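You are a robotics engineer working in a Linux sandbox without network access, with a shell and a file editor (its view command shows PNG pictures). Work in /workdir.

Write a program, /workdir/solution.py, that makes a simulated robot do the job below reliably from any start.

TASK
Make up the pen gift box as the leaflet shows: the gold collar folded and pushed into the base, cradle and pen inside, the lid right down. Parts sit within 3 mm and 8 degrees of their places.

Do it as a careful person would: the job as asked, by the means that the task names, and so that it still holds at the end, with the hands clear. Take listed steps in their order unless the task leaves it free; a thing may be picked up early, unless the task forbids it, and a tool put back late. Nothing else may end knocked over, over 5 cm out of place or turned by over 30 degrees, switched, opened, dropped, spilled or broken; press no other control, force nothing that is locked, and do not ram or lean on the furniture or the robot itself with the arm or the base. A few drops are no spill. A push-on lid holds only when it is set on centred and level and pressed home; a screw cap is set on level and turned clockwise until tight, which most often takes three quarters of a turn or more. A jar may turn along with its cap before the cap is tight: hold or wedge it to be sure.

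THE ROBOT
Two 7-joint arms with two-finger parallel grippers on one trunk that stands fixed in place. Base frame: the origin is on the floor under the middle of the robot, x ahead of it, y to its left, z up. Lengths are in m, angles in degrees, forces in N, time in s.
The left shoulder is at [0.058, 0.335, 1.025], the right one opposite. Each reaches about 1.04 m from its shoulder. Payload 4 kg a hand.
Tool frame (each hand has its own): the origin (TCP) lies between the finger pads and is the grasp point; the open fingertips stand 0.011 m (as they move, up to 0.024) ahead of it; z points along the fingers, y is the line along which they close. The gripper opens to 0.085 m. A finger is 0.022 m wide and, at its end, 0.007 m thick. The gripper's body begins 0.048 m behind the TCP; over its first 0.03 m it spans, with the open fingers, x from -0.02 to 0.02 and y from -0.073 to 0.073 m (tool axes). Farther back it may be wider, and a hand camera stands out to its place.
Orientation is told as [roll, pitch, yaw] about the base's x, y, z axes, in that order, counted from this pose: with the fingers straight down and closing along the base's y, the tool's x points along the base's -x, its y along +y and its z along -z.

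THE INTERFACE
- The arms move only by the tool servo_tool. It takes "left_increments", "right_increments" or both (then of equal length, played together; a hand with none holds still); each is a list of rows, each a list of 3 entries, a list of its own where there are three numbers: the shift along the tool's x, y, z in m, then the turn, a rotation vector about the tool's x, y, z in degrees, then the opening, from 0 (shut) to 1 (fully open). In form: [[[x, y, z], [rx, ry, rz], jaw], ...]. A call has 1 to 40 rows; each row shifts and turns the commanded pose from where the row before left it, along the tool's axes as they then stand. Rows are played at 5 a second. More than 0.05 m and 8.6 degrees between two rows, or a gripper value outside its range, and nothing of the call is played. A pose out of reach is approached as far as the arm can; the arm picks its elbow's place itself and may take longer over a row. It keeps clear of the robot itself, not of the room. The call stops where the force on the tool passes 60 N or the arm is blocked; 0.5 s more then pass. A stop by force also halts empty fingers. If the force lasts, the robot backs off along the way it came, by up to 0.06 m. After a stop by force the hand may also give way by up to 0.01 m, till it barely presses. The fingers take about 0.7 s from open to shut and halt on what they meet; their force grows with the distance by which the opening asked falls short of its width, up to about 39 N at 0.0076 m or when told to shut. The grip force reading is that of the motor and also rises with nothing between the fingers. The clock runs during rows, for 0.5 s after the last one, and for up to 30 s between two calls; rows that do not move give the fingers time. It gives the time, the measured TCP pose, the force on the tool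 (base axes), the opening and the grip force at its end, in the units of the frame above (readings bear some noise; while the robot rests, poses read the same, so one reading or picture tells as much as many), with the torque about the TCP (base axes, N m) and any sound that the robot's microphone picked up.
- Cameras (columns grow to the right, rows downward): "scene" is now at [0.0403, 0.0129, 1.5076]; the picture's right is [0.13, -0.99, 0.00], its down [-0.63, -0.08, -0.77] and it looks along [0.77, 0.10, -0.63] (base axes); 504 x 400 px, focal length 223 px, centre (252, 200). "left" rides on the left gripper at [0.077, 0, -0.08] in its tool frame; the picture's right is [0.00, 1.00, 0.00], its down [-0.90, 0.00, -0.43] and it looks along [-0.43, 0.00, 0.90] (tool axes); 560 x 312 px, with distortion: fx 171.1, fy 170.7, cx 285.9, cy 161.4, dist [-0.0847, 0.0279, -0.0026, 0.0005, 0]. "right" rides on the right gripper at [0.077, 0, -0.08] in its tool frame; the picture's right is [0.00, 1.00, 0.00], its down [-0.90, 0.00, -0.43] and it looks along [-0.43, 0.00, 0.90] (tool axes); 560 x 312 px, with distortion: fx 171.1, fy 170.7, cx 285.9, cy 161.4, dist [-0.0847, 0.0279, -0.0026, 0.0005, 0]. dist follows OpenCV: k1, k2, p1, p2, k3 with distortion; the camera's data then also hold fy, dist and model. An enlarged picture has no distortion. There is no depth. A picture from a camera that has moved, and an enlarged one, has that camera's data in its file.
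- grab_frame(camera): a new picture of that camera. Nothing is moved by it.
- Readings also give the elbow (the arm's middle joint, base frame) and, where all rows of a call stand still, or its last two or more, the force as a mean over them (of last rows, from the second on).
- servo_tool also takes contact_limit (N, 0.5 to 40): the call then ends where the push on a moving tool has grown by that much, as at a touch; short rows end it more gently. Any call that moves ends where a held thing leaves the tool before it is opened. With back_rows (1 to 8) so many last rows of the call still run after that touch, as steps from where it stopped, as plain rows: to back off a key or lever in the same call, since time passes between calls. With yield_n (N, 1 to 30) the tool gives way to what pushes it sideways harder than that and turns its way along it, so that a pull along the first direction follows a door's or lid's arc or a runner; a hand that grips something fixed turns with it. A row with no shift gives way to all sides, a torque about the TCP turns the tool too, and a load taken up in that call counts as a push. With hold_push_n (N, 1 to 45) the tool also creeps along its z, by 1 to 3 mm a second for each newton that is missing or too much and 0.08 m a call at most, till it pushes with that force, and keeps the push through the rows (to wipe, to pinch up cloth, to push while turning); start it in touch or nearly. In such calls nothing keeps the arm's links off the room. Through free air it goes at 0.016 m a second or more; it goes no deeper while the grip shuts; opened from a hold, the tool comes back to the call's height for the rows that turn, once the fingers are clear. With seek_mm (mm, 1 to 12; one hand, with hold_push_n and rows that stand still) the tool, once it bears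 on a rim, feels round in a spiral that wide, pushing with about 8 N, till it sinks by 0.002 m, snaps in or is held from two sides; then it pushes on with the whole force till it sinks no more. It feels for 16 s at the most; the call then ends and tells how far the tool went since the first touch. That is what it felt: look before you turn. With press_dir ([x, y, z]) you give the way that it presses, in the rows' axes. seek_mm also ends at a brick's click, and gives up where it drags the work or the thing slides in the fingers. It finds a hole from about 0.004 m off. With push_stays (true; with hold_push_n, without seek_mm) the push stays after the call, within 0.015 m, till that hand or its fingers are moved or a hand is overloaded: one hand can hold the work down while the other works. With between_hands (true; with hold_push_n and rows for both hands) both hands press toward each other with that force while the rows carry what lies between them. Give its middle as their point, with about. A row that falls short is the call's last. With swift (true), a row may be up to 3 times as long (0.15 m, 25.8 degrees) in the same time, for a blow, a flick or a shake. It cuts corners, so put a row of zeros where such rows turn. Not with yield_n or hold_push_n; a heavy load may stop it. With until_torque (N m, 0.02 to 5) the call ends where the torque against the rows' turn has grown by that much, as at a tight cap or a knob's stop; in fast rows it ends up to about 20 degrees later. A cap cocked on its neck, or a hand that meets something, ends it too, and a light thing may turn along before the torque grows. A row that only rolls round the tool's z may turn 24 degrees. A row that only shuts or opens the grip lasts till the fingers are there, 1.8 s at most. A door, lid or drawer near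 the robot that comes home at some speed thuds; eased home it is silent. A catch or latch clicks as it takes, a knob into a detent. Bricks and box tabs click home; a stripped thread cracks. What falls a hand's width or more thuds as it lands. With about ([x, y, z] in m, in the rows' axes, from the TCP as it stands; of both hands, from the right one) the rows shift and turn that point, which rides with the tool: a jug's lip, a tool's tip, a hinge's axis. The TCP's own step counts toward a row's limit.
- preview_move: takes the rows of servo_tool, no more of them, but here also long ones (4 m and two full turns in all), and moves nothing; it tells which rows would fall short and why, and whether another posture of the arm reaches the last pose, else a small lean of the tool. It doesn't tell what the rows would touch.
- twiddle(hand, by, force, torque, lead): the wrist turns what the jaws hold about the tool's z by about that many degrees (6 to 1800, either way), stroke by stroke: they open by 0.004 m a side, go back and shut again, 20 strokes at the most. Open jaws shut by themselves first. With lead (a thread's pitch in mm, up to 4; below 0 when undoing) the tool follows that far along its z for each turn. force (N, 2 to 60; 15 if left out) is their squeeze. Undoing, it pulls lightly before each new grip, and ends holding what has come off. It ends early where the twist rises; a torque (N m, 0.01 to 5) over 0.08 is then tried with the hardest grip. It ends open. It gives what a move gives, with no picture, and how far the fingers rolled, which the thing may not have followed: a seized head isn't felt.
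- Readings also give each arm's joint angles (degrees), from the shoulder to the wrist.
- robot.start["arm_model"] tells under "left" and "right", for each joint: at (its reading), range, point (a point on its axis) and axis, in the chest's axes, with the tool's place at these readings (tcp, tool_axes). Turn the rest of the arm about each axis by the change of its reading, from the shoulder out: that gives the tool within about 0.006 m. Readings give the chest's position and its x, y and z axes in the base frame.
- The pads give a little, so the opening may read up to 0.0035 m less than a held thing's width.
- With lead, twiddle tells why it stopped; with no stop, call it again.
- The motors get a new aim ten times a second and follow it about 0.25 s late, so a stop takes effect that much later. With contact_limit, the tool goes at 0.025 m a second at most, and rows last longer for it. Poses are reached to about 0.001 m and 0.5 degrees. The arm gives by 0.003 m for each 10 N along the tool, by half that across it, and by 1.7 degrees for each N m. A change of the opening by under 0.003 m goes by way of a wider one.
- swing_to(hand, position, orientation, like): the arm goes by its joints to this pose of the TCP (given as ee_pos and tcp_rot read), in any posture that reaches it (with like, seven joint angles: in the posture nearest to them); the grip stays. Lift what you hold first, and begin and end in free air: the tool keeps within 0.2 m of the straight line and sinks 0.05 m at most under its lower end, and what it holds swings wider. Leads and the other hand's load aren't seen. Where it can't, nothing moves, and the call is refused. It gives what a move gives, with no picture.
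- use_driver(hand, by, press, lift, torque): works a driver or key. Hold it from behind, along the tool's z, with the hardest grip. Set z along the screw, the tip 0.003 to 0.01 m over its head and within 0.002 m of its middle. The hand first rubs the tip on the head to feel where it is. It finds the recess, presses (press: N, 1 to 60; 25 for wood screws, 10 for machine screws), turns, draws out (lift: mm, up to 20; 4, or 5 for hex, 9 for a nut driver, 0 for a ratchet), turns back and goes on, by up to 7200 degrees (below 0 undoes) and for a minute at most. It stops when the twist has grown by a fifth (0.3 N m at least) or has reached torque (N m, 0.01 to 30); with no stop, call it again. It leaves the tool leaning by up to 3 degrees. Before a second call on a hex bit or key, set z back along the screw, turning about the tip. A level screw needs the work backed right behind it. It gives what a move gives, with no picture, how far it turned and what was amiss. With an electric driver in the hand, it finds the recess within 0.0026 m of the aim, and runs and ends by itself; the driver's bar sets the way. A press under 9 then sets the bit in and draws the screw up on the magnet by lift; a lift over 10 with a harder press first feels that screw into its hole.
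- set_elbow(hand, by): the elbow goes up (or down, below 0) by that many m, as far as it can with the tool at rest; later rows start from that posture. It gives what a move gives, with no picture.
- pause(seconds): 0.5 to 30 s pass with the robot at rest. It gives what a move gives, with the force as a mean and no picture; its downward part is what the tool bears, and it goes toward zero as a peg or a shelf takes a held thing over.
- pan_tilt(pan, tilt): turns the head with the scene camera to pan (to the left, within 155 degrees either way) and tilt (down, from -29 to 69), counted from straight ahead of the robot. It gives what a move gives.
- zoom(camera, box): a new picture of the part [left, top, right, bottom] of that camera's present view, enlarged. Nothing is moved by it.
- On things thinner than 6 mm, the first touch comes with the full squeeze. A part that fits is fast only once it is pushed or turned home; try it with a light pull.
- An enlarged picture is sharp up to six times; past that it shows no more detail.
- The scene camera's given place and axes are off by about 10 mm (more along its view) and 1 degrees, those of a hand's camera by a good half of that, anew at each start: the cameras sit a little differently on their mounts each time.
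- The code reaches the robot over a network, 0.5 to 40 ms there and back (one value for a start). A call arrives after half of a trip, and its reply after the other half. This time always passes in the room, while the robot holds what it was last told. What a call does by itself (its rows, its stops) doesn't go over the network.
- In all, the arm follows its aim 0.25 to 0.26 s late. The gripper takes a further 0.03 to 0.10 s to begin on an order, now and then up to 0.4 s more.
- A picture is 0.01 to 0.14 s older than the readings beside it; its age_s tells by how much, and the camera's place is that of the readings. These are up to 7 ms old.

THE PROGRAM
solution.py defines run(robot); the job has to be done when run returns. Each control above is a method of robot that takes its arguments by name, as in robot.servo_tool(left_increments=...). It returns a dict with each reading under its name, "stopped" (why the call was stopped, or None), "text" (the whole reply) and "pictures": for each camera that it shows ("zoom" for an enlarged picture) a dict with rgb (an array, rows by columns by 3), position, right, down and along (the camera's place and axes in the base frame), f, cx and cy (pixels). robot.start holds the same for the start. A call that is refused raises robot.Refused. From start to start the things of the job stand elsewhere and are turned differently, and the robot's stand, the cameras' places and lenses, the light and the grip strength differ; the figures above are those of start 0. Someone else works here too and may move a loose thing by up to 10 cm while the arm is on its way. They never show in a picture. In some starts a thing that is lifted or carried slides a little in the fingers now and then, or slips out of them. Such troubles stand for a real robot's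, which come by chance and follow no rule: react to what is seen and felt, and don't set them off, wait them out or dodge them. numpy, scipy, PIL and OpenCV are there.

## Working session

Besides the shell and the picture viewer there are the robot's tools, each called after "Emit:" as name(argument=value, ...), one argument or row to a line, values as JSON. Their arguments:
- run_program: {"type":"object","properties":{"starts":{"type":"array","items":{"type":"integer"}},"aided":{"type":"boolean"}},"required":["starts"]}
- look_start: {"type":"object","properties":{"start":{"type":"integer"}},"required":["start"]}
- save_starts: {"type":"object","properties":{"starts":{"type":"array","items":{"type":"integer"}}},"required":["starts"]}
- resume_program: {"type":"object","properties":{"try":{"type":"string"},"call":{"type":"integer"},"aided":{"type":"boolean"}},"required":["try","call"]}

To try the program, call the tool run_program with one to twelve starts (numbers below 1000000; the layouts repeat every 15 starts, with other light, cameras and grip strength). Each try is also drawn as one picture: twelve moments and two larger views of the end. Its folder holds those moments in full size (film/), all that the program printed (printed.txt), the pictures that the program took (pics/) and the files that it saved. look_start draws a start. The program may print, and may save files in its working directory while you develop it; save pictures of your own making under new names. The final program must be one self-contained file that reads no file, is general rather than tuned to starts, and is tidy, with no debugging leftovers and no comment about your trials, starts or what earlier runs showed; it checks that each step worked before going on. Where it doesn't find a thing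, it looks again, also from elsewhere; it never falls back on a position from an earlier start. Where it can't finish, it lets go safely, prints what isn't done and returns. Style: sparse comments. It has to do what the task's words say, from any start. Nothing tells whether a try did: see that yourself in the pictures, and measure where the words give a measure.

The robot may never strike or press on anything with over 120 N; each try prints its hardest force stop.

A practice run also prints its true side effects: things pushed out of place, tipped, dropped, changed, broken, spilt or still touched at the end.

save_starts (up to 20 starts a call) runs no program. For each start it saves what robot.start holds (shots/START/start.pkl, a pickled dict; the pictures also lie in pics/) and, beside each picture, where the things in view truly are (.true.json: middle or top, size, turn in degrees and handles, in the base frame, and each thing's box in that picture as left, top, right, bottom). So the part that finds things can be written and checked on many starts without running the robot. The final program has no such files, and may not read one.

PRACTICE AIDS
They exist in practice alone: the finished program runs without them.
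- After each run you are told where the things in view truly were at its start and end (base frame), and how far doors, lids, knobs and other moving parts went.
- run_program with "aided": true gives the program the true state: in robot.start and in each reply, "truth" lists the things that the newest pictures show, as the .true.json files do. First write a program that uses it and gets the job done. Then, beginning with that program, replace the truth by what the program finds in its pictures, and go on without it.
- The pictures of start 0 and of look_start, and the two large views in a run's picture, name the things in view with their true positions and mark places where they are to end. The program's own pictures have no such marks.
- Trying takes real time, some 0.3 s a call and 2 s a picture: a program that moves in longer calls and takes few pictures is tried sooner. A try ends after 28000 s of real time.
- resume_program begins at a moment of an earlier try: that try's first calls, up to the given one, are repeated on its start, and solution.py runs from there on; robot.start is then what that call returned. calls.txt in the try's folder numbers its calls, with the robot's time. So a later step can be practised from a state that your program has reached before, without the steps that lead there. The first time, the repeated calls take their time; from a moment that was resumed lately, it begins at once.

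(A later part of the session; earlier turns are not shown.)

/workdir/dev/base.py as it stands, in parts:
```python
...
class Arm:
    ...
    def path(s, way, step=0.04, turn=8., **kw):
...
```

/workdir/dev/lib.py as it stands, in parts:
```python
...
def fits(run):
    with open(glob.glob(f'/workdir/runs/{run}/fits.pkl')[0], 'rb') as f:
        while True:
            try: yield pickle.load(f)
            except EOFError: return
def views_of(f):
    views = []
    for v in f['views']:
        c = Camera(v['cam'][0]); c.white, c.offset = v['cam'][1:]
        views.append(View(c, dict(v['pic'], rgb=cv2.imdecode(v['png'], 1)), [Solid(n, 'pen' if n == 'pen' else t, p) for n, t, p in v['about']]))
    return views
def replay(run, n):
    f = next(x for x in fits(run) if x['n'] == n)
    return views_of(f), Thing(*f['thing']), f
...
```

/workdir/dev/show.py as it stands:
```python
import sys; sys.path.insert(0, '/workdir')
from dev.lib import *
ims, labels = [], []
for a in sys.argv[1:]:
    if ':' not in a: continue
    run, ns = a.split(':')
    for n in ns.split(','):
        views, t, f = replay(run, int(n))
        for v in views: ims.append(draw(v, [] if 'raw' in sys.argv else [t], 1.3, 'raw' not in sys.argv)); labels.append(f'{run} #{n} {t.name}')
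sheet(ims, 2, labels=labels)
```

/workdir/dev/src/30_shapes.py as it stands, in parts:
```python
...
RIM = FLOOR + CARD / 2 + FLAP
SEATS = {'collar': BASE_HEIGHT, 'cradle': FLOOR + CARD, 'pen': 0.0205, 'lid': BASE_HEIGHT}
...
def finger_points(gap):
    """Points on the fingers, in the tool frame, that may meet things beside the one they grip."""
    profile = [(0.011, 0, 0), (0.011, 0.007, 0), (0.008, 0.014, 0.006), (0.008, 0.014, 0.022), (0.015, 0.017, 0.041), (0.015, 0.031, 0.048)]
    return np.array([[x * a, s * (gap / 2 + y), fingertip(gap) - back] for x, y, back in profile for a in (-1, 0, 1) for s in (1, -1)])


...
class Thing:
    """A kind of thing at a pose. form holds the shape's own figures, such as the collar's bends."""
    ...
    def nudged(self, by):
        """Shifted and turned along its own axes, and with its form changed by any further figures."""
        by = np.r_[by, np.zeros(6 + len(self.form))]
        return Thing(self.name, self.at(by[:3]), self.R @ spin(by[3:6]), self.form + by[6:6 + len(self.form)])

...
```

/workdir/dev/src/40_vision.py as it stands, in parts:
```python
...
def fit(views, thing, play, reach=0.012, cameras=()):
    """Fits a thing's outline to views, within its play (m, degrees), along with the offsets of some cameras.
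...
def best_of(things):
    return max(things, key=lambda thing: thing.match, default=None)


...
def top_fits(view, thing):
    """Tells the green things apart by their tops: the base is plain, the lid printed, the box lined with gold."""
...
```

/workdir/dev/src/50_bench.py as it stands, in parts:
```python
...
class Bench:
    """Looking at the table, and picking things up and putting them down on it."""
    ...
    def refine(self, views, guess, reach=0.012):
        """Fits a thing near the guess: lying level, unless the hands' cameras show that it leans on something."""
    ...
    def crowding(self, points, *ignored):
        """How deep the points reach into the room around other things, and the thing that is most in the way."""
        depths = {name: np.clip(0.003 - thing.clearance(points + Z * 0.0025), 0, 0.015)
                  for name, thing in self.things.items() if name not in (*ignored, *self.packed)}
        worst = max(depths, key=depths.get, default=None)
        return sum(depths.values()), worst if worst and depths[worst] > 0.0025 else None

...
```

Emit:
run_program(
  starts=[0,1,2,4,5,7,9,12,43,14],
  aided=true,
)

```text
start 0: the program ran to its end; ended at 378 s after 256 calls; force stops 0; side effects: none; picture: runs/049_start0/film.png
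truly, at the start (base frame, m): pen box base middle [0.802, 0.118, 0.752], turned 177.0 degrees; gold card collar middle [0.627, 0.102, 0.753], turned -102.0 degrees; velvet pen cradle middle [0.744, 0.383, 0.751], turned 143.0 degrees; lacquer pen middle [0.565, -0.086, 0.746], turned 129.0 degrees; pen box lid middle [0.849, -0.25, 0.75], turned 36.0 degrees; gold card collar front wall middle [0.586, 0.111, 0.753], turned to -0.0 degrees (shut 90.0, open 0.0); gold card collar left wall middle [0.648, 0.198, 0.753], turned to -0.0 degrees (shut 90.0, open 0.0); gold card collar back wall middle [0.668, 0.093, 0.753], turned to -0.0 degrees (shut 90.0, open 0.0); gold card collar right wall middle [0.605, 0.006, 0.753], turned to -0.0 degrees (shut 90.0, open 0.0); pen rest middle [0.65, -0.2, 0.745], turned -90.0 degrees
truly, at the end (base frame, m): pen box base middle [0.584, -0.285, 0.752], turned 105.0 degrees; gold card collar middle [0.583, -0.284, 0.744], turned -75.0 degrees; velvet pen cradle middle [0.744, 0.383, 0.751], turned 143.0 degrees; lacquer pen middle [0.564, -0.087, 0.746], turned 129.0 degrees; pen box lid middle [0.849, -0.25, 0.75], turned 36.0 degrees; gold card collar right wall middle [0.605, -0.365, 0.76], turned to 87.2 degrees (shut 90.0, open 0.0); gold card collar front wall middle [0.559, -0.291, 0.76], turned to 89.0 degrees (shut 90.0, open 0.0); gold card collar back wall middle [0.609, -0.278, 0.76], turned to 86.9 degrees (shut 90.0, open 0.0); gold card collar left wall middle [0.562, -0.205, 0.76], turned to 89.4 degrees (shut 90.0, open 0.0); pen rest middle [0.65, -0.2, 0.745], turned -90.0 degrees
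truly, parts that move: gold card collar front wall turns from 90 (shut) to 0 (open) degrees: -0 at the start, -0 to 89.2 on the way, 89 at the end; gold card collar left wall turns from 90 (shut) to 0 (open) degrees: -0 at the start, -3.9 to 100.2 on the way, 89.4 at the end; gold card collar back wall turns from 90 (shut) to 0 (open) degrees: -0 at the start, -0 to 86.9 on the way, 86.9 at the end; gold card collar right wall turns from 90 (shut) to 0 (open) degrees: -0 at the start, -3.7 to 87.2 on the way, 87.2 at the end
collar: the held thing left the tool
collar: the fingers missed the collar
collar: the fingers missed the collar
The gift box is made up.

start 1: the program ran to its end; ended at 403 s after 275 calls; force stops 0; side effects: none; picture: runs/049_start1/film.png
truly, at the start (base frame, m): pen box base middle [0.817, 0.106, 0.752], turned 122.0 degrees; gold card collar middle [0.658, 0.16, 0.753], turned -80.0 degrees; velvet pen cradle middle [0.771, 0.315, 0.751], turned -175.0 degrees; lacquer pen middle [0.764, -0.237, 0.746], turned -12.0 degrees; pen box lid middle [0.715, -0.032, 0.75], turned 177.0 degrees; pen rest middle [0.65, -0.2, 0.745], turned -90.0 degrees; gold card collar left wall middle [0.641, 0.258, 0.753], turned to -0.0 degrees (shut 90.0, open 0.0); gold card collar front wall middle [0.617, 0.153, 0.753], turned to -0.0 degrees (shut 90.0, open 0.0); gold card collar back wall middle [0.699, 0.168, 0.753], turned to -0.0 degrees (shut 90.0, open 0.0); gold card collar right wall middle [0.675, 0.063, 0.753], turned to -0.0 degrees (shut 90.0, open 0.0)
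truly, at the end (base frame, m): pen box base middle [0.575, -0.091, 0.752], turned 90.0 degrees; gold card collar middle [0.575, -0.091, 0.744], turned -90.0 degrees; velvet pen cradle middle [0.771, 0.315, 0.751], turned -175.0 degrees; lacquer pen middle [0.764, -0.237, 0.746], turned -12.0 degrees; pen box lid middle [0.715, -0.033, 0.75], turned 178.0 degrees; gold card collar right wall middle [0.575, -0.174, 0.76], turned to 89.8 degrees (shut 90.0, open 0.0); pen rest middle [0.65, -0.2, 0.745], turned -90.0 degrees
truly, parts that move: gold card collar left wall turns from 90 (shut) to 0 (open) degrees: -0 at the start, -5.5 to 101.2 on the way, 86.9 at the end; gold card collar front wall turns from 90 (shut) to 0 (open) degrees: -0 at the start, -0 to 87.9 on the way, 87.5 at the end; gold card collar back wall turns from 90 (shut) to 0 (open) degrees: -0 at the start, -0.5 to 88.5 on the way, 88.4 at the end; gold card collar right wall turns from 90 (shut) to 0 (open) degrees: -0 at the start, -5.3 to 90.2 on the way, 89.8 at the end
collar: stopped in row 7 (left hand): the held thing left the tool; the commanded pose is now the measured one
collar: the held thing left the tool
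collar: the collar had to be laid straight
The gift box is made up.

start 2: the program ran to its end; ended at 402 s after 279 calls; force stops 0; side effects: none; picture: runs/049_start2/film.png
truly, at the start (base frame, m): pen box base middle [0.856, 0.149, 0.752], turned 171.0 degrees; gold card collar middle [0.664, 0.11, 0.753], turned -88.0 degrees; velvet pen cradle middle [0.762, 0.315, 0.751], turned -126.0 degrees; lacquer pen middle [0.657, -0.12, 0.746], turned -118.0 degrees; pen box lid middle [0.848, -0.008, 0.75], turned 45.0 degrees; gold card collar left wall middle [0.661, 0.209, 0.753], turned to -0.0 degrees (shut 90.0, open 0.0); gold card collar front wall middle [0.623, 0.109, 0.753], turned to -0.0 degrees (shut 90.0, open 0.0); gold card collar back wall middle [0.706, 0.112, 0.753], turned to -0.0 degrees (shut 90.0, open 0.0); gold card collar right wall middle [0.668, 0.012, 0.753], turned to -0.0 degrees (shut 90.0, open 0.0); pen rest middle [0.7, -0.15, 0.745], turned -90.0 degrees
truly, at the end (base frame, m): pen box base middle [0.618, -0.3, 0.752], turned 89.0 degrees; gold card collar middle [0.617, -0.299, 0.744], turned -91.0 degrees; velvet pen cradle middle [0.762, 0.315, 0.751], turned -126.0 degrees; lacquer pen middle [0.657, -0.12, 0.746], turned -118.0 degrees; pen box lid middle [0.848, -0.008, 0.75], turned 45.0 degrees; gold card collar right wall middle [0.616, -0.382, 0.76], turned to 87.2 degrees (shut 90.0, open 0.0); gold card collar front wall middle [0.592, -0.299, 0.76], turned to 89.3 degrees (shut 90.0, open 0.0); gold card collar back wall middle [0.643, -0.3, 0.76], turned to 86.6 degrees (shut 90.0, open 0.0); gold card collar left wall middle [0.618, -0.217, 0.76], turned to 89.5 degrees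 (shut 90.0, open 0.0)
truly, parts that move: gold card collar left wall turns from 90 (shut) to 0 (open) degrees: -0 at the start, -4.4 to 99.9 on the way, 89.5 at the end; gold card collar front wall turns from 90 (shut) to 0 (open) degrees: -0 at the start, -0 to 89.6 on the way, 89.3 at the end; gold card collar back wall turns from 90 (shut) to 0 (open) degrees: -0 at the start, -1 to 86.6 on the way, 86.6 at the end; gold card collar right wall turns from 90 (shut) to 0 (open) degrees: -0 at the start, -4.7 to 87.2 on the way, 87.2 at the end
collar: the held thing left the tool
collar: the fingers missed the collar
collar: the collar had to be laid straight
The gift box is made up.

start 4: the program ran to its end; ended at 306 s after 209 calls; force stops 0; side effects: none; picture: runs/049_start4/film.png
truly, at the start (base frame, m): pen box base middle [0.816, 0.15, 0.752], turned -13.0 degrees; gold card collar middle [0.65, 0.148, 0.753], turned -86.0 degrees; velvet pen cradle middle [0.737, 0.35, 0.751], turned -135.0 degrees; lacquer pen middle [0.628, -0.245, 0.746], turned -38.0 degrees; pen box lid middle [0.781, -0.044, 0.75], turned 50.0 degrees; pen rest middle [0.63, -0.132, 0.745], turned -104.0 degrees; gold card collar left wall middle [0.642, 0.246, 0.753], turned to -0.0 degrees (shut 90.0, open 0.0); gold card collar front wall middle [0.608, 0.144, 0.753], turned to -0.0 degrees (shut 90.0, open 0.0); gold card collar back wall middle [0.691, 0.151, 0.753], turned to -0.0 degrees (shut 90.0, open 0.0); gold card collar right wall middle [0.657, 0.049, 0.753], turned to -0.0 degrees (shut 90.0, open 0.0)
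truly, at the end (base frame, m): pen box base middle [0.583, -0.046, 0.752], turned -105.0 degrees; gold card collar middle [0.582, -0.046, 0.744], turned -105.0 degrees; velvet pen cradle middle [0.737, 0.35, 0.751], turned -135.0 degrees; lacquer pen middle [0.628, -0.245, 0.746], turned -38.0 degrees; pen box lid middle [0.781, -0.044, 0.75], turned 50.0 degrees
truly, parts that move: gold card collar left wall turns from 90 (shut) to 0 (open) degrees: -0 at the start, -3.7 to 94.5 on the way, 88.4 at the end; gold card collar front wall turns from 90 (shut) to 0 (open) degrees: -0 at the start, -0 to 89.2 on the way, 89.2 at the end; gold card collar back wall turns from 90 (shut) to 0 (open) degrees: -0 at the start, -0 to 86.7 on the way, 86.7 at the end; gold card collar right wall turns from 90 (shut) to 0 (open) degrees: -0 at the start, -4.8 to 88.3 on the way, 88.3 at the end
collar: the held thing left the tool
The gift box is made up.

start 5: the program ran to its end; ended at 363 s after 258 calls; force stops 0; side effects: none; picture: runs/049_start5/film.png
truly, at the start (base frame, m): pen box base middle [0.812, 0.073, 0.752], turned -173.0 degrees; gold card collar middle [0.641, 0.072, 0.753], turned -89.0 degrees; velvet pen cradle middle [0.723, 0.323, 0.751], turned -127.0 degrees; lacquer pen middle [0.542, -0.189, 0.746], turned 88.0 degrees; pen box lid middle [0.835, -0.244, 0.75], turned 94.0 degrees; gold card collar left wall middle [0.64, 0.171, 0.753], turned to -0.0 degrees (shut 90.0, open 0.0); gold card collar front wall middle [0.599, 0.072, 0.753], turned to -0.0 degrees (shut 90.0, open 0.0); pen rest middle [0.618, -0.127, 0.745], turned -78.0 degrees; gold card collar back wall middle [0.683, 0.073, 0.753], turned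 to -0.0 degrees (shut 90.0, open 0.0); gold card collar right wall middle [0.642, -0.026, 0.753], turned to -0.0 degrees (shut 90.0, open 0.0)
truly, at the end (base frame, m): pen box base middle [0.583, 0.271, 0.752], turned 75.0 degrees; gold card collar middle [0.583, 0.272, 0.744], turned -105.0 degrees; velvet pen cradle middle [0.723, 0.323, 0.751], turned -127.0 degrees; lacquer pen middle [0.542, -0.189, 0.746], turned 88.0 degrees; pen box lid middle [0.835, -0.244, 0.75], turned 94.0 degrees; gold card collar left wall middle [0.604, 0.352, 0.76], turned to 89.8 degrees (shut 90.0, open 0.0); gold card collar front wall middle [0.558, 0.278, 0.76], turned to 89.4 degrees (shut 90.0, open 0.0); gold card collar back wall middle [0.608, 0.265, 0.76], turned to 86.5 degrees (shut 90.0, open 0.0); gold card collar right wall middle [0.562, 0.192, 0.76], turned to 86.8 degrees (shut 90.0, open 0.0)
truly, parts that move: gold card collar left wall turns from 90 (shut) to 0 (open) degrees: -0 at the start, -5 to 89.8 on the way, 89.8 at the end; gold card collar front wall turns from 90 (shut) to 0 (open) degrees: -0 at the start, -0 to 89.5 on the way, 89.4 at the end; gold card collar back wall turns from 90 (shut) to 0 (open) degrees: -0 at the start, -0.2 to 86.5 on the way, 86.5 at the end; gold card collar right wall turns from 90 (shut) to 0 (open) degrees: -0 at the start, -4.5 to 95.4 on the way, 86.8 at the end
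collar: the held thing left the tool
collar: the collar had to be laid straight
The gift box is made up.

start 7: the program ran to its end; ended at 369 s after 267 calls; force stops 0; side effects: none; picture: runs/049_start7/film.png
truly, at the start (base frame, m): pen box base middle [0.783, 0.039, 0.752], turned -86.0 degrees; gold card collar middle [0.637, -0.064, 0.753], turned -80.0 degrees; velvet pen cradle middle [0.756, 0.229, 0.751], turned -119.0 degrees; lacquer pen middle [0.594, -0.321, 0.749], turned -17.0 degrees; pen box lid middle [0.843, -0.19, 0.75], turned -99.0 degrees; pen rest middle [0.634, -0.32, 0.745], turned -82.0 degrees; gold card collar right wall middle [0.655, -0.161, 0.753], turned to -0.0 degrees (shut 90.0, open 0.0); gold card collar left wall middle [0.62, 0.033, 0.753], turned to -0.0 degrees (shut 90.0, open 0.0); gold card collar front wall middle [0.596, -0.071, 0.753], turned to -0.0 degrees (shut 90.0, open 0.0); gold card collar back wall middle [0.679, -0.056, 0.753], turned to -0.0 degrees (shut 90.0, open 0.0)
truly, at the end (base frame, m): pen box base middle [0.602, 0.165, 0.752], turned -90.0 degrees; gold card collar middle [0.601, 0.166, 0.744], turned -90.0 degrees; velvet pen cradle middle [0.756, 0.229, 0.751], turned -119.0 degrees; lacquer pen middle [0.594, -0.321, 0.749], turned -17.0 degrees; pen box lid middle [0.843, -0.19, 0.75], turned -99.0 degrees; pen rest middle [0.634, -0.32, 0.745], turned -82.0 degrees; gold card collar left wall middle [0.601, 0.248, 0.76], turned to 90.2 degrees (shut 90.0, open 0.0); gold card collar front wall middle [0.576, 0.166, 0.76], turned to 89.1 degrees (shut 90.0, open 0.0); gold card collar back wall middle [0.627, 0.166, 0.76], turned to 86.8 degrees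 (shut 90.0, open 0.0)
truly, parts that move: gold card collar right wall turns from 90 (shut) to 0 (open) degrees: -0 at the start, -3.7 to 86.5 on the way, 86.5 at the end; gold card collar left wall turns from 90 (shut) to 0 (open) degrees: -0 at the start, -4.4 to 101.3 on the way, 90.2 at the end; gold card collar front wall turns from 90 (shut) to 0 (open) degrees: -0 at the start, -0 to 89.4 on the way, 89.1 at the end; gold card collar back wall turns from 90 (shut) to 0 (open) degrees: -0 at the start, -0 to 86.8 on the way, 86.8 at the end
collar: the held thing left the tool
collar: the collar had to be laid straight
The gift box is made up.

start 9: the program ran to its end; ended at 340 s after 238 calls; force stops 0; side effects: none; picture: runs/049_start9/film.png
truly, at the start (base frame, m): pen box base middle [0.82, -0.001, 0.752], turned 59.0 degrees; gold card collar middle [0.665, 0.096, 0.753], turned -103.0 degrees; velvet pen cradle middle [0.786, 0.313, 0.751], turned 30.0 degrees; lacquer pen middle [0.609, -0.125, 0.75], turned -170.0 degrees; pen box lid middle [0.781, -0.239, 0.75], turned 72.0 degrees; pen rest middle [0.635, -0.108, 0.745], turned -91.0 degrees; gold card collar front wall middle [0.624, 0.106, 0.753], turned to -0.0 degrees (shut 90.0, open 0.0); gold card collar left wall middle [0.688, 0.192, 0.753], turned to -0.0 degrees (shut 90.0, open 0.0); gold card collar right wall middle [0.642, 0.0, 0.753], turned to -0.0 degrees (shut 90.0, open 0.0); gold card collar back wall middle [0.706, 0.086, 0.753], turned to -0.0 degrees (shut 90.0, open 0.0)
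truly, at the end (base frame, m): pen box base middle [0.582, 0.237, 0.752], turned 75.0 degrees; gold card collar middle [0.582, 0.237, 0.744], turned -105.0 degrees; velvet pen cradle middle [0.786, 0.313, 0.751], turned 30.0 degrees; lacquer pen middle [0.61, -0.13, 0.75], turned -170.0 degrees; pen box lid middle [0.781, -0.239, 0.75], turned 72.0 degrees; gold card collar left wall middle [0.603, 0.317, 0.76], turned to 86.7 degrees (shut 90.0, open 0.0); gold card collar front wall middle [0.557, 0.243, 0.76], turned to 89.1 degrees (shut 90.0, open 0.0); gold card collar back wall middle [0.607, 0.23, 0.76], turned to 86.8 degrees (shut 90.0, open 0.0); gold card collar right wall middle [0.561, 0.157, 0.76], turned to 90.0 degrees (shut 90.0, open 0.0)
truly, parts that move: gold card collar front wall turns from 90 (shut) to 0 (open) degrees: -0 at the start, -0 to 89.3 on the way, 89.1 at the end; gold card collar left wall turns from 90 (shut) to 0 (open) degrees: -0 at the start, -5.4 to 105.9 on the way, 86.7 at the end; gold card collar right wall turns from 90 (shut) to 0 (open) degrees: -0 at the start, -7.9 to 90.2 on the way, 90 at the end; gold card collar back wall turns from 90 (shut) to 0 (open) degrees: -0 at the start, -0 to 86.8 on the way, 86.8 at the end
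collar: the held thing left the tool
The gift box is made up.

start 12: the program ran to its end; ended at 417 s after 271 calls; force stops 0; side effects: none; picture: runs/049_start12/film.png
truly, at the start (base frame, m): pen box base middle [0.816, -0.023, 0.752], turned 159.0 degrees; gold card collar middle [0.604, 0.068, 0.753], turned -83.0 degrees; velvet pen cradle middle [0.82, 0.154, 0.751], turned -38.0 degrees; lacquer pen middle [0.592, -0.17, 0.749], turned 154.0 degrees; pen box lid middle [0.758, -0.244, 0.75], turned -67.0 degrees; gold card collar left wall middle [0.592, 0.166, 0.753], turned to -0.0 degrees (shut 90.0, open 0.0); gold card collar front wall middle [0.563, 0.063, 0.753], turned to -0.0 degrees (shut 90.0, open 0.0); gold card collar back wall middle [0.646, 0.073, 0.753], turned to -0.0 degrees (shut 90.0, open 0.0); gold card collar right wall middle [0.616, -0.03, 0.753], turned to -0.0 degrees (shut 90.0, open 0.0); pen rest middle [0.629, -0.181, 0.745], turned -102.0 degrees
truly, at the end (base frame, m): pen box base middle [0.745, -0.046, 0.752], turned 90.0 degrees; gold card collar middle [0.744, -0.046, 0.744], turned -90.0 degrees; velvet pen cradle middle [0.82, 0.154, 0.751], turned -38.0 degrees; lacquer pen middle [0.592, -0.17, 0.75], turned 154.0 degrees; pen box lid middle [0.758, -0.244, 0.75], turned -67.0 degrees; pen rest middle [0.629, -0.181, 0.745], turned -102.0 degrees
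truly, parts that move: gold card collar left wall turns from 90 (shut) to 0 (open) degrees: -0 at the start, -3.9 to 95.5 on the way, 87.7 at the end; gold card collar front wall turns from 90 (shut) to 0 (open) degrees: -0 at the start, -0 to 89.7 on the way, 89.7 at the end; gold card collar back wall turns from 90 (shut) to 0 (open) degrees: -0 at the start, -0.1 to 86.2 on the way, 86.2 at the end; gold card collar right wall turns from 90 (shut) to 0 (open) degrees: -0 at the start, -5.1 to 88.9 on the way, 88.9 at the end
collar: the held thing left the tool
collar: the fingers missed the collar
collar: the fingers missed the collar
collar: the collar had to be laid straight
The gift box is made up.

start 43: the program ran to its end; ended at 372 s after 257 calls; force stops 0; side effects: none; picture: runs/049_start43/film.png
truly, at the start (base frame, m): pen box base middle [0.833, 0.131, 0.752], turned -118.0 degrees; gold card collar middle [0.613, 0.1, 0.753], turned -70.0 degrees; velvet pen cradle middle [0.68, 0.367, 0.751], turned 81.0 degrees; lacquer pen middle [0.578, -0.132, 0.746], turned -141.0 degrees; pen box lid middle [0.784, -0.208, 0.75], turned -95.0 degrees; pen rest middle [0.65, -0.15, 0.745], turned -90.0 degrees; gold card collar left wall middle [0.579, 0.192, 0.753], turned to -0.0 degrees (shut 90.0, open 0.0); gold card collar right wall middle [0.648, 0.007, 0.753], turned to -0.0 degrees (shut 90.0, open 0.0); gold card collar front wall middle [0.574, 0.085, 0.753], turned to -0.0 degrees (shut 90.0, open 0.0); gold card collar back wall middle [0.652, 0.114, 0.753], turned to -0.0 degrees (shut 90.0, open 0.0)
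truly, at the end (base frame, m): pen box base middle [0.608, -0.27, 0.752], turned -60.0 degrees; gold card collar middle [0.608, -0.269, 0.744], turned -60.0 degrees; velvet pen cradle middle [0.68, 0.367, 0.751], turned 81.0 degrees; lacquer pen middle [0.58, -0.135, 0.746], turned -141.0 degrees; pen box lid middle [0.784, -0.208, 0.75], turned -95.0 degrees; gold card collar right wall middle [0.649, -0.342, 0.76], turned to 86.7 degrees (shut 90.0, open 0.0); gold card collar front wall middle [0.585, -0.282, 0.76], turned to 87.6 degrees (shut 90.0, open 0.0); gold card collar back wall middle [0.63, -0.257, 0.76], turned to 88.3 degrees (shut 90.0, open 0.0); gold card collar left wall middle [0.567, -0.198, 0.76], turned to 89.9 degrees (shut 90.0, open 0.0)
truly, parts that move: gold card collar left wall turns from 90 (shut) to 0 (open) degrees: -0 at the start, -4.4 to 100.4 on the way, 89.9 at the end; gold card collar right wall turns from 90 (shut) to 0 (open) degrees: -0 at the start, -3.9 to 86.8 on the way, 86.7 at the end; gold card collar front wall turns from 90 (shut) to 0 (open) degrees: -0 at the start, -25.4 to 87.6 on the way, 87.6 at the end; gold card collar back wall turns from 90 (shut) to 0 (open) degrees: -0 at the start, -3.9 to 88.3 on the way, 88.3 at the end
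collar: the held thing left the tool
collar: the collar had to be laid straight
The gift box is made up.

start 14: the program ran to its end; ended at 312 s after 217 calls; force stops 0; side effects: none; picture: runs/049_start14/film.png
truly, at the start (base frame, m): pen box base middle [0.801, -0.074, 0.752], turned 57.0 degrees; gold card collar middle [0.603, -0.003, 0.753], turned -103.0 degrees; velvet pen cradle middle [0.758, 0.21, 0.751], turned 52.0 degrees; lacquer pen middle [0.592, -0.154, 0.746], turned 13.0 degrees; pen box lid middle [0.872, -0.271, 0.75], turned 23.0 degrees; pen rest middle [0.65, -0.25, 0.745], turned -90.0 degrees; gold card collar left wall middle [0.625, 0.093, 0.753], turned to -0.0 degrees (shut 90.0, open 0.0); gold card collar right wall middle [0.58, -0.1, 0.753], turned to -0.0 degrees (shut 90.0, open 0.0); gold card collar front wall middle [0.562, 0.006, 0.753], turned to -0.0 degrees (shut 90.0, open 0.0); gold card collar back wall middle [0.643, -0.013, 0.753], turned to -0.0 degrees (shut 90.0, open 0.0)
truly, at the end (base frame, m): pen box base middle [0.574, 0.225, 0.752], turned 90.0 degrees; gold card collar middle [0.574, 0.225, 0.744], turned -90.0 degrees; velvet pen cradle middle [0.758, 0.21, 0.751], turned 52.0 degrees; lacquer pen middle [0.592, -0.154, 0.746], turned 13.0 degrees; pen box lid middle [0.872, -0.271, 0.75], turned 23.0 degrees; gold card collar left wall middle [0.574, 0.308, 0.76], turned to 86.8 degrees (shut 90.0, open 0.0); gold card collar front wall middle [0.548, 0.225, 0.76], turned to 88.2 degrees (shut 90.0, open 0.0); gold card collar back wall middle [0.6, 0.225, 0.76], turned to 87.7 degrees (shut 90.0, open 0.0); pen rest middle [0.65, -0.25, 0.745], turned -90.0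 degrees; gold card collar right wall middle [0.574, 0.143, 0.76], turned to 89.9 degrees (shut 90.0, open 0.0)
truly, parts that move: gold card collar left wall turns from 90 (shut) to 0 (open) degrees: -0 at the start, -3.7 to 100.8 on the way, 86.8 at the end; gold card collar right wall turns from 90 (shut) to 0 (open) degrees: -0 at the start, -4.5 to 89.9 on the way, 89.9 at the end; gold card collar front wall turns from 90 (shut) to 0 (open) degrees: -0 at the start, -0 to 88.3 on the way, 88.2 at the end; gold card collar back wall turns from 90 (shut) to 0 (open) degrees: -0 at the start, -0 to 87.7 on the way, 87.7 at the end
collar: the held thing left the tool
The gift box is made up.
```

```bash
cd /workdir; for s in 0 2 12 4 9 14; do echo "-- $s"; grep -B1 -A1 "edge grip" runs/049_start$s/log.txt | grep -v "^--" | tail -n +4 | cut -c1-230; done; grep -h stands runs/049*/log.txt | awk '{print $4, $NF}' | sort -n | head -8 | tr '\n' ';'; echo; grep -h stands runs/049*/log.txt | awk '{print $NF}' | sort -n | head -12 | tr '\n' ' '
```

```text
-- 0
[127 200s] #28 collar  left [598.2  -4.3 751.8] tilt [-0.1  0.2] [-0.6 52.4 -2.8  1.2] m [0.99 0.99] err [ 0.2 -0.3 -0.4] yaw 0.3 walls {'f': 53, 'l': 1, 'b': 0, 'r': 0}
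[127 200s] edge grip 0.7886 None left False 0.2209 [ -0.12  -0.19 -57.3 ]
[133 208s] MOVED wooden block [0.627, 0.102, 0.746] -102.0 -> [0.618, 0.101, 0.746] -100.0 tilt 0 hand 0.04 take_blank>take_blank>grasp>move
[145 226s] #32 collar  left [595.9  -4.  751.6] tilt [-0.1  0.3] [-0.4 52.4 -2.8  0.7] m [0.98 0.98] err [-0.1 -0.  -0.6] yaw -0.4 walls {'f': 53, 'l': 0, 'b': 0, 'r': 0}
[145 226s] edge grip 1.1841 None left False 0.324 [ -0.09  -0.31 -57.29]
[151 234s] MOVED wooden block [0.618, 0.101, 0.746] -100.0 -> [0.61, 0.1, 0.746] -99.0 tilt 0 hand 0.04 take_blank>take_blank>grasp>move
[163 251s] #36 collar  left [599.8  -1.9 749.5] tilt [-4.   0.7] [-0.7 51.7 -2.8  2. ] m [0.94 0.93] err [ 0.8 -0.9  0.3] yaw -0.3 walls {'f': 53, 'l': 0, 'b': 0, 'r': 0}
[163 251s] edge grip -0.2225 None left False 4.0211 [  0.    0.  -57.3]
[170 260s] grasp left collar width 0.0482 force 29.1 [1.5 0.2 4.9] [1.38 0.97 3.29]
-- 2
[126 190s] #26 collar  right [595.6   1.8 745.5] tilt [-0.1 -1.6] [47.6  3.8 -4.4 -2.7] m [0.93 0.85] err [ 1.6 -1.2  1.3] yaw 0.3 walls {'l': 1, 'f': 53, 'b': 0, 'r': 1}
[126 190s] edge grip -1.0711 None right True 1.5854 [  0.    0.  -57.3]
[132 198s] STOP stopped in row 4 (right hand): the held thing left the tool; the commanded pose is now the measured one take_blank>take_blank>grasp>move
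[148 224s] #33 collar  right [589.7   3.1 744.2] tilt [-0.  -8.4] [51.7 -0.3 -3.3 -0.1] m [0.99 0.99] err [0.6 0.1 0.9] yaw -0.2 walls {'l': 1, 'f': 53, 'b': 0, 'r': 0}
[148 224s] edge grip -1.0807 None right True 8.3853 [  0.    0.  -57.3]
[157 235s] pinch right 0.0019 [ 0.2 -0.1  0.6] [ 0.1  0.2 -0.1]
[178 264s] #37 collar  left [661.6 110.  752. ] tilt [ 0.2 -0. ] [53.4  0.4  1.2 -0.1] m [0.99 1.  ] err [ 0.6 -1.  -0.3] yaw 0.5 walls {'l': 1, 'f': 53, 'b': 0, 'r': 0}
[178 264s] edge grip -0.9548 None left False 0.1842 [  0.    0.  -57.3]
[184 272s] grasp left collar width 0.0474 force 23.8 [-0.3  1.1  0.7] [-0.01  0.54  0.27]
-- 12
[118 178s] #26 collar  right [591.9   5.2 752.4] tilt [ 0.1 -0.5] [48.9 -2.9 -1.1  0.1] m [0.76 0.76] err [5.  1.2 2.2] yaw 0.2 walls {'l': 0, 'f': 53, 'b': 0, 'r': 1}
[118 178s] edge grip -0.9809 None right False 0.47 [  0.    0.  -57.3]
[124 187s] grasp right collar width 0.0408 force 0.5 [ 0.6  0.4 -0.1] [ 0.03 -0.17  0.18]
[135 204s] #32 collar  right [589.9   5.7 751.6] tilt [ 0.  -0.5] [47.5 -2.1  0.2  0.1] m [0.76 0.75] err [4.9 0.7 2.3] yaw -0.5 walls {'l': 0, 'f': 53, 'b': 0, 'r': 0}
[135 204s] edge grip -0.9555 None right False 0.5198 [  0.    0.  -57.3]
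[141 218s] grasp right collar width 0.0408 force 0.5 [1.1 0.1 2.9] [ 0.43 -0.45  0.19]
[156 245s] #40 collar  right [578.7   2.8 745.9] tilt [ -0.3 -15.9] [47.   4.3 -1.4 -0.2] m [1. 1.] err [ 0.5 -0.2 -1.4] yaw -0.2 walls {'l': 0, 'f': 53, 'b': 0, 'r': 1}
[156 245s] edge grip -0.9191 None right False 16.1284 [  0.    0.  -57.3]
[164 270s] pinch left 0.002 [-0.4  0.   3.5] [-1.1 -0.3 -0.3]
[184 297s] #45 collar  left [605.5  67.2 751. ] tilt [0.1 0.2] [52.3  1.2  1.2  0.8] m [0.99 1.  ] err [-0.5  0.2 -1.2] yaw 0.1 walls {'l': 0, 'f': 53, 'b': 0, 'r': 1}
[184 297s] edge grip -1.0714 None left False 0.2372 [  0.    0.  -57.3]
[191 306s] grasp left collar width 0.0476 force 21.1 [ 0.7 -0.7  1.1] [-0.41  0.48 -0.16]
-- 4
[123 182s] #27 collar  left [600.2   5.3 764.3] tilt [ 0.  -0.2] [52.4  0.4 -0.5  0.4] m [0.99 0.99] err [ 0.2 -0.7  0. ] yaw 0.3 walls {'l': -1, 'f': 53, 'b': 0, 'r': 1}
[123 182s] edge grip -1.046 None left False 0.1585 [  0.    0.  -57.3]
[128 189s] grasp left collar width 0.0473 force 31.8 [-0.2  0.  -0.4] [-0.64 -1.29 -0.46]
-- 9
[127 197s] #27 collar  left [598.7  -5.1 746.3] tilt [-0.   0.3] [ 6.1 44.  -8.1 -3.1] m [0.82 0.81] err [ 0.7 -2.1  1. ] yaw 0.8 walls {'f': 52, 'l': 0, 'r': -1, 'b': 0}
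[127 197s] edge grip 1.849 None left True 0.2842 [ 13.86   0.   -55.59]
[135 208s] grasp left collar width 0.0465 force 14.1 [-0.3  0.7  7. ] [0.56 0.14 0.52]
-- 14
[120 182s] #25 collar  left [598.6   1.  752. ] tilt [0.  0.1] [ 0.5 52.6 -3.8 -0.1] m [0.99 1.  ] err [-0.4 -0.  -0.2] yaw -0.2 walls {'l': -1, 'r': -1, 'f': 53, 'b': 0}
[120 182s] edge grip -1.0557 None left False 0.0672 [  0.    0.  -57.3]
[124 189s] grasp left collar width 0.0474 force 26.0 [-0.3  0.4  0.5] [-0.38  0.45 -1.11]
0.3429 0.94990444;0.4719 0.94408596;0.5405 0.9626263;0.7647 0.81673396;0.7857 0.9272034;0.8302 0.7670102;0.8605 0.96157295;0.8919 0.9472594;
0.7670102 0.7936497 0.81673396 0.82393366 0.8570973 0.87528956 0.89864916 0.9200547 0.9211449 0.92270213 0.9229228 0.92599165 
```

```bash
cd /workdir; cat dev/r2.py; cat > /tmp/e.py <<'E'
import sys; sys.path.insert(0,'/workdir')
from dev.ed import F
with F('50') as f:
    f.sub("        if close and found.match < 0.8 and name in", "        if not top_fits(views[-1], found):", '''        if close and found.match < (0.95 if name == 'collar' else 0.8) and name in (*SEATS, self.box):
            roll, heights = 12 * (name != 'pen'), (0.012, RIM) if boxed else (0.012,)
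            tilts = [(0, 0), (0, -12), (0, 12)] + [(-12, 0), (12, 0)] * (name == 'collar')
            starts = [level.nudged([0, 0, height + self.table - level.p[2], *tilt]) for height in heights for tilt in tilts]
            loose = best_of(fit(views, start, [0.015, 0.015, 0.012, roll, 10, 8, *form], 0.02) for start in [guess] + starts)
            if loose.match > max(0.7, found.match + min(0.15, 0.5 * (1 - found.match))):
                found = loose
''')
with F('60') as f:
    f.rep("self.crowding(p + finger_points(0.06) @ R.T, 'collar')", "self.crowding(p + np.r_[finger_points(0.06), finger_points(0.045)] @ R.T, 'collar')")
E
python3 /tmp/e.py; cat > dev/r3.py <<'E'
import sys; sys.path.insert(0, '/workdir')
from dev.lib import *
for d in sorted(d for p in sys.argv[1:] for d in glob.glob(f'/workdir/runs/{p}*')):
    run = d.split('/')[-1]; b = Bench.__new__(Bench); b.table, b.box, b.things = 0.74, 'base', {}
    for f in fits(run):
        if f['thing'][0] != 'collar' or f['tag'] or f['views'][-1]['cam'][0] == 'scene' or 'gold card collar' not in f['truth']: continue
        old, o = Thing(*f['thing']), f['truth']['gold card collar']
        if np.abs(err(old, f)[:3]).max() < 1.3 and abs(old.lean - o['tilt']) < 1.5: continue
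        new = b.refine(views_of(f), Thing(*f['guess']))
        print(run, f['n'], len(f['views']), 'true tilt', o['tilt'], 'old', round(old.lean, 1), err(old, f).round(1), 'new', round(new.lean, 1), err(new, f).round(1), round(new.match, 2))
E
time OMP_NUM_THREADS=1 python3 dev/r3.py 049 048_start50
```

```text
# refit saved multi-view hand fits with the current sources; print stats by kind
import sys; sys.path.insert(0, '/workdir')
from dev.lib import *
import dev.lib as L, collections
runs = [d.split('/')[-1] for pat in sys.argv[2:] for d in sorted(glob.glob(f'/workdir/runs/{pat}*'))]
out = {}
for run in runs:
    try: F = list(fits(run))
    except IndexError: continue
    for f in F:
        if f['tag'] == 'calibration' or f['views'][-1]['cam'][0] == 'scene': continue
        if len(f['views']) < 2: continue
        old = Thing(*f['thing'])
        if NAMES.get(old.name) not in f['truth'] or np.linalg.norm(err(old, f)[:3]) > 4: continue
        t = fit(views_of(f), Thing(*f['guess']), f['play'], f['reach'])
        out[run, f['n']] = (old.name, f['tag'], len(f['views']), err(t, f), min(t.matches), t.match)
pickle.dump(out, open(sys.argv[1], 'wb'))
048_start50 10 1 true tilt 0 old 0.2 [-1.5  0.1  1.7 -0.1] new 0.2 [-1.5  0.1  1.7 -0.1] 0.0
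048_start50 27 1 true tilt 16 old 0.2 [6.9 0.9 1.9 0.4] new 0.2 [6.9 0.9 1.9 0.4] 0.74
048_start50 49 2 true tilt 15 old 15.8 [-0.2 -1.3  0.7  0.2] new 15.8 [-0.2 -1.3  0.7  0.2] 1.0
049_start0 12 1 true tilt 0 old 0.1 [ 1.4 -1.3 -0.2  0.2] new 0.1 [ 1.4 -1.3 -0.2  0.2] 0.92
049_start0 25 1 true tilt 0 old 25.6 [ 7.4 -0.9 -5.2  0.1] new 26.6 [ 7.1 -0.3 -3.5  0.1] 0.77
049_start0 35 1 true tilt 5 old 2.1 [ 0.5 -0.2  1.7 -0.3] new 2.1 [ 0.5 -0.2  1.7 -0.3] 0.9
049_start1 10 1 true tilt 0 old 0.5 [0.5 0.4 1.6 0.1] new 0.5 [0.5 0.4 1.6 0.1] 1.0
049_start1 21 1 true tilt 2 old 1.4 [-0.6 -0.2  1.3 -0.3] new 1.4 [-0.6 -0.2  1.3 -0.3] 0.97
049_start1 22 2 true tilt 2 old 1.8 [-0.6 -0.1  1.4 -0.4] new 1.8 [-0.6 -0.1  1.4 -0.4] 0.95
049_start12 25 1 true tilt 23 old 0.4 [6.2 1.9 3.2 0.2] new 0.4 [6.2 1.9 3.2 0.2] 0.77
049_start12 26 2 true tilt 23 old 0.5 [5.  1.2 2.2 0.2] new 0.5 [5.  1.2 2.2 0.2] 0.76
049_start12 31 1 true tilt 22 old 0.5 [ 6.4  1.6  4.4 -0.5] new 0.5 [ 6.4  1.6  4.4 -0.5] 0.76
049_start12 32 2 true tilt 22 old 0.5 [ 4.9  0.7  2.3 -0.5] new 0.5 [ 4.9  0.7  2.3 -0.5] 0.76
049_start12 37 1 true tilt 18 old 0.2 [ 1.1 -2.9  4.4 -0.2] new 17.1 [-0.2 -0.2  0.2 -0.1] 1.0
049_start12 38 1 true tilt 18 old 0.1 [ 5.8  0.   3.4 -0.2] new 0.1 [ 5.8  0.   3.4 -0.2] 0.72
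049_start12 39 1 true tilt 18 old 0.1 [ 2.  -3.4 -1.  -0.1] new 14.6 [ 0.8 -0.9 -3.1 -0.2] 0.94
049_start12 40 2 true tilt 18 old 16.1 [ 0.5 -0.2 -1.4 -0.2] new 16.1 [ 0.5 -0.2 -1.4 -0.2] 1.0
049_start12 44 1 true tilt 0 old 0.2 [-0.3  0.7 -1.9  0.2] new 0.2 [-0.3  0.7 -1.9  0.2] 1.0
049_start2 23 1 true tilt 9 old 0.5 [-0.6  0.7  8.1  0.2] new 8.7 [ 0.4 -0.3  1.1  0.4] 1.0
049_start2 24 1 true tilt 9 old 0.1 [ 8.6 -0.1  3.4  0.3] new 0.1 [ 8.6 -0.1  3.4  0.3] 0.66
049_start2 25 1 true tilt 9 old 0.6 [ 1.1 -0.7  3.8  0.3] new 7.5 [ 0.9 -0.7 -0.3  0.3] 1.0
049_start2 26 2 true tilt 9 old 1.6 [ 1.6 -1.2  1.3  0.3] new 8.2 [ 0.9 -0.5 -0.1  0.3] 1.0
049_start2 30 1 true tilt 9 old 8.3 [ 0.3  0.1  1.7 -0. ] new 8.3 [ 0.3  0.1  1.7 -0. ] 1.0
049_start2 31 1 true tilt 9 old 0.1 [ 8.6  0.1  3.7 -0.2] new 0.1 [ 8.6  0.1  3.7 -0.2] 0.62
049_start4 11 1 true tilt 0 old 0.0 [ 1.7 -3.2 -0.5  2.2] new 0.0 [ 1.7 -3.2 -0.5  2.2] 0.37
049_start4 25 1 true tilt 0 old 0.1 [11.2 -0.8 -1.1  0.2] new 0.1 [11.2 -0.8 -1.1  0.2] 0.69
049_start43 25 1 true tilt 19 old 22.2 [ 0.6  0.7  3.4 -0.5] new 22.2 [ 0.6  0.7  3.4 -0.5] 1.0
049_start43 26 1 true tilt 19 old 0.0 [ 5.2  0.8  3.  -0.6] new 0.0 [ 5.2  0.8  3.  -0.6] 0.74
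049_start43 27 1 true tilt 19 old 22.2 [ 0.  -0.   3.7 -0.4] new 22.2 [ 0.  -0.   3.7 -0.4] 0.99
049_start43 28 2 true tilt 19 old 22.4 [-0.2 -0.3  3.8 -0.4] new 22.4 [-0.2 -0.3  3.8 -0.4] 1.0
049_start43 32 1 true tilt 0 old 0.6 [ 2.1 -1.4  5.  -0.4] new 3.6 [ 1.4 -0.5  2.7 -0.4] 0.99
049_start43 33 2 true tilt 0 old 1.4 [ 1.5 -0.8  2.7 -0.4] new 1.4 [ 1.5 -0.8  2.7 -0.4] 0.97
049_start5 26 1 true tilt 15 old 0.2 [ 6.6  0.  -0.   0.3] new 0.2 [ 6.6  0.  -0.   0.3] 0.77
049_start7 27 1 true tilt 4 old 2.0 [0.1 0.6 0.4 0.5] new 4.4 [ 0.2 -1.   0.3 -0. ] 0.99
049_start9 24 1 true tilt 12 old 0.1 [ 6.9 -0.7  3.1  0.8] new 0.1 [ 6.9 -0.7  3.1  0.8] 0.76
049_start9 25 1 true tilt 12 old 0.2 [-0.7 -0.6  5.9  0.9] new 11.9 [-0.7 -0.6  0.6  0.7] 1.0
049_start9 26 1 true tilt 12 old 0.1 [ 0.5 -2.8  1.4  0.8] new 8.5 [ 0.3 -0.2 -2.5  1.1] 1.0
049_start9 27 2 true tilt 12 old 0.3 [ 0.7 -2.1  1.   0.8] new 8.8 [-0.2 -0.6 -1.2  1. ] 1.0
real	0m35.761s
user	0m33.186s
sys	0m2.495s
```

```bash
cd /workdir; cat > /tmp/d.py <<'E'
import sys; sys.path.insert(0, '/workdir')
from dev.lib import *
views, t, f = replay('049_start12', 26)
g = Thing(*f['guess']); print(g.p, g.form, f['truth']['gold card collar'], {k: v['centre'] for k, v in f['truth'].items() if 'wall' in k}, f['truth'].get('wooden block'))
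for h in (0.006, 0.012):
  for roll in (-30, -22, -12, 12, 22, 30):
    r = fit(views, g.nudged([0, 0, h + 0.74 - g.p[2], roll, 0]), [0.015, 0.015, 0.012, 12, 10, 8, 3, 3, 3, 3], 0.02)
    print(h, roll, round(r.lean, 1), err(r, f), r.form, r.matches)
E
python3 /tmp/d.py; python3 dev/show.py 049_start12:26
```

```text
[0.59 0.01 0.75] [52.86  1.79 -3.2   0.12] {'name': 'gold card collar', 'centre': [0.587, 0.004, 0.751], 'size': [0.164, 0.05, 0.002], 'yaw': -83.0, 'tilt': 23, 'foot_top_z': [0.74, 0.761]} {'gold card collar left wall': [0.574, 0.102, 0.751], 'gold card collar front wall': [0.55, -0.001, 0.749], 'gold card collar back wall': [0.625, 0.009, 0.767], 'gold card collar right wall': [0.599, -0.094, 0.751]} {'name': 'wooden block', 'centre': [0.604, 0.068, 0.746], 'size': [0.13, 0.04, 0.012], 'yaw': -83.0, 'tilt': 0, 'foot_top_z': [0.74, 0.752]}
0.006 -30 3.7 [6.05 1.   0.09 0.2 ] [52.43  1.05 -3.16  0.12] [np.float64(0.7536945812807881), np.float64(0.7222222222222222)]
0.006 -22 3.3 [6.02 0.98 0.22 0.2 ] [52.27  1.18 -3.11  0.12] [np.float64(0.7524752475247525), np.float64(0.7121212121212122)]
0.006 -12 3.1 [6.   1.   0.28 0.2 ] [52.12  1.34 -3.05  0.12] [np.float64(0.7438423645320197), np.float64(0.7121212121212122)]
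0.006 12 2.0 [5.87 0.99 0.66 0.2 ] [51.44  1.6  -2.98  0.12] [np.float64(0.7586206896551724), np.float64(0.7222222222222222)]
0.006 22 1.4 [5.8  0.98 0.94 0.2 ] [51.09  1.69 -2.99  0.12] [np.float64(0.7536945812807881), np.float64(0.7360406091370558)]
0.006 30 1.1 [5.75 0.98 1.1  0.2 ] [50.84  1.75 -2.93  0.12] [np.float64(0.7536945812807881), np.float64(0.7286432160804021)]
0.012 -30 3.6 [6.06 0.99 0.19 0.2 ] [52.49  1.02 -3.11  0.12] [np.float64(0.7524752475247525), np.float64(0.7121212121212122)]
0.012 -22 3.3 [6.03 0.99 0.29 0.2 ] [52.33  1.15 -3.12  0.12] [np.float64(0.7475247524752475), np.float64(0.7106598984771574)]
0.012 -12 3.0 [5.98 0.99 0.38 0.2 ] [52.08  1.22 -3.04  0.12] [np.float64(0.7438423645320197), np.float64(0.7208121827411168)]
0.012 12 1.9 [5.86 0.97 0.82 0.2 ] [51.42  1.52 -2.98  0.12] [np.float64(0.7536945812807881), np.float64(0.7309644670050761)]
0.012 22 1.4 [5.79 0.99 1.02 0.2 ] [51.1   1.61 -2.92  0.12] [np.float64(0.7536945812807881), np.float64(0.7286432160804021)]
0.012 30 0.9 [5.74 0.95 1.21 0.2 ] [50.82  1.7  -2.96  0.12] [np.float64(0.7623762376237624), np.float64(0.7272727272727273)]
```

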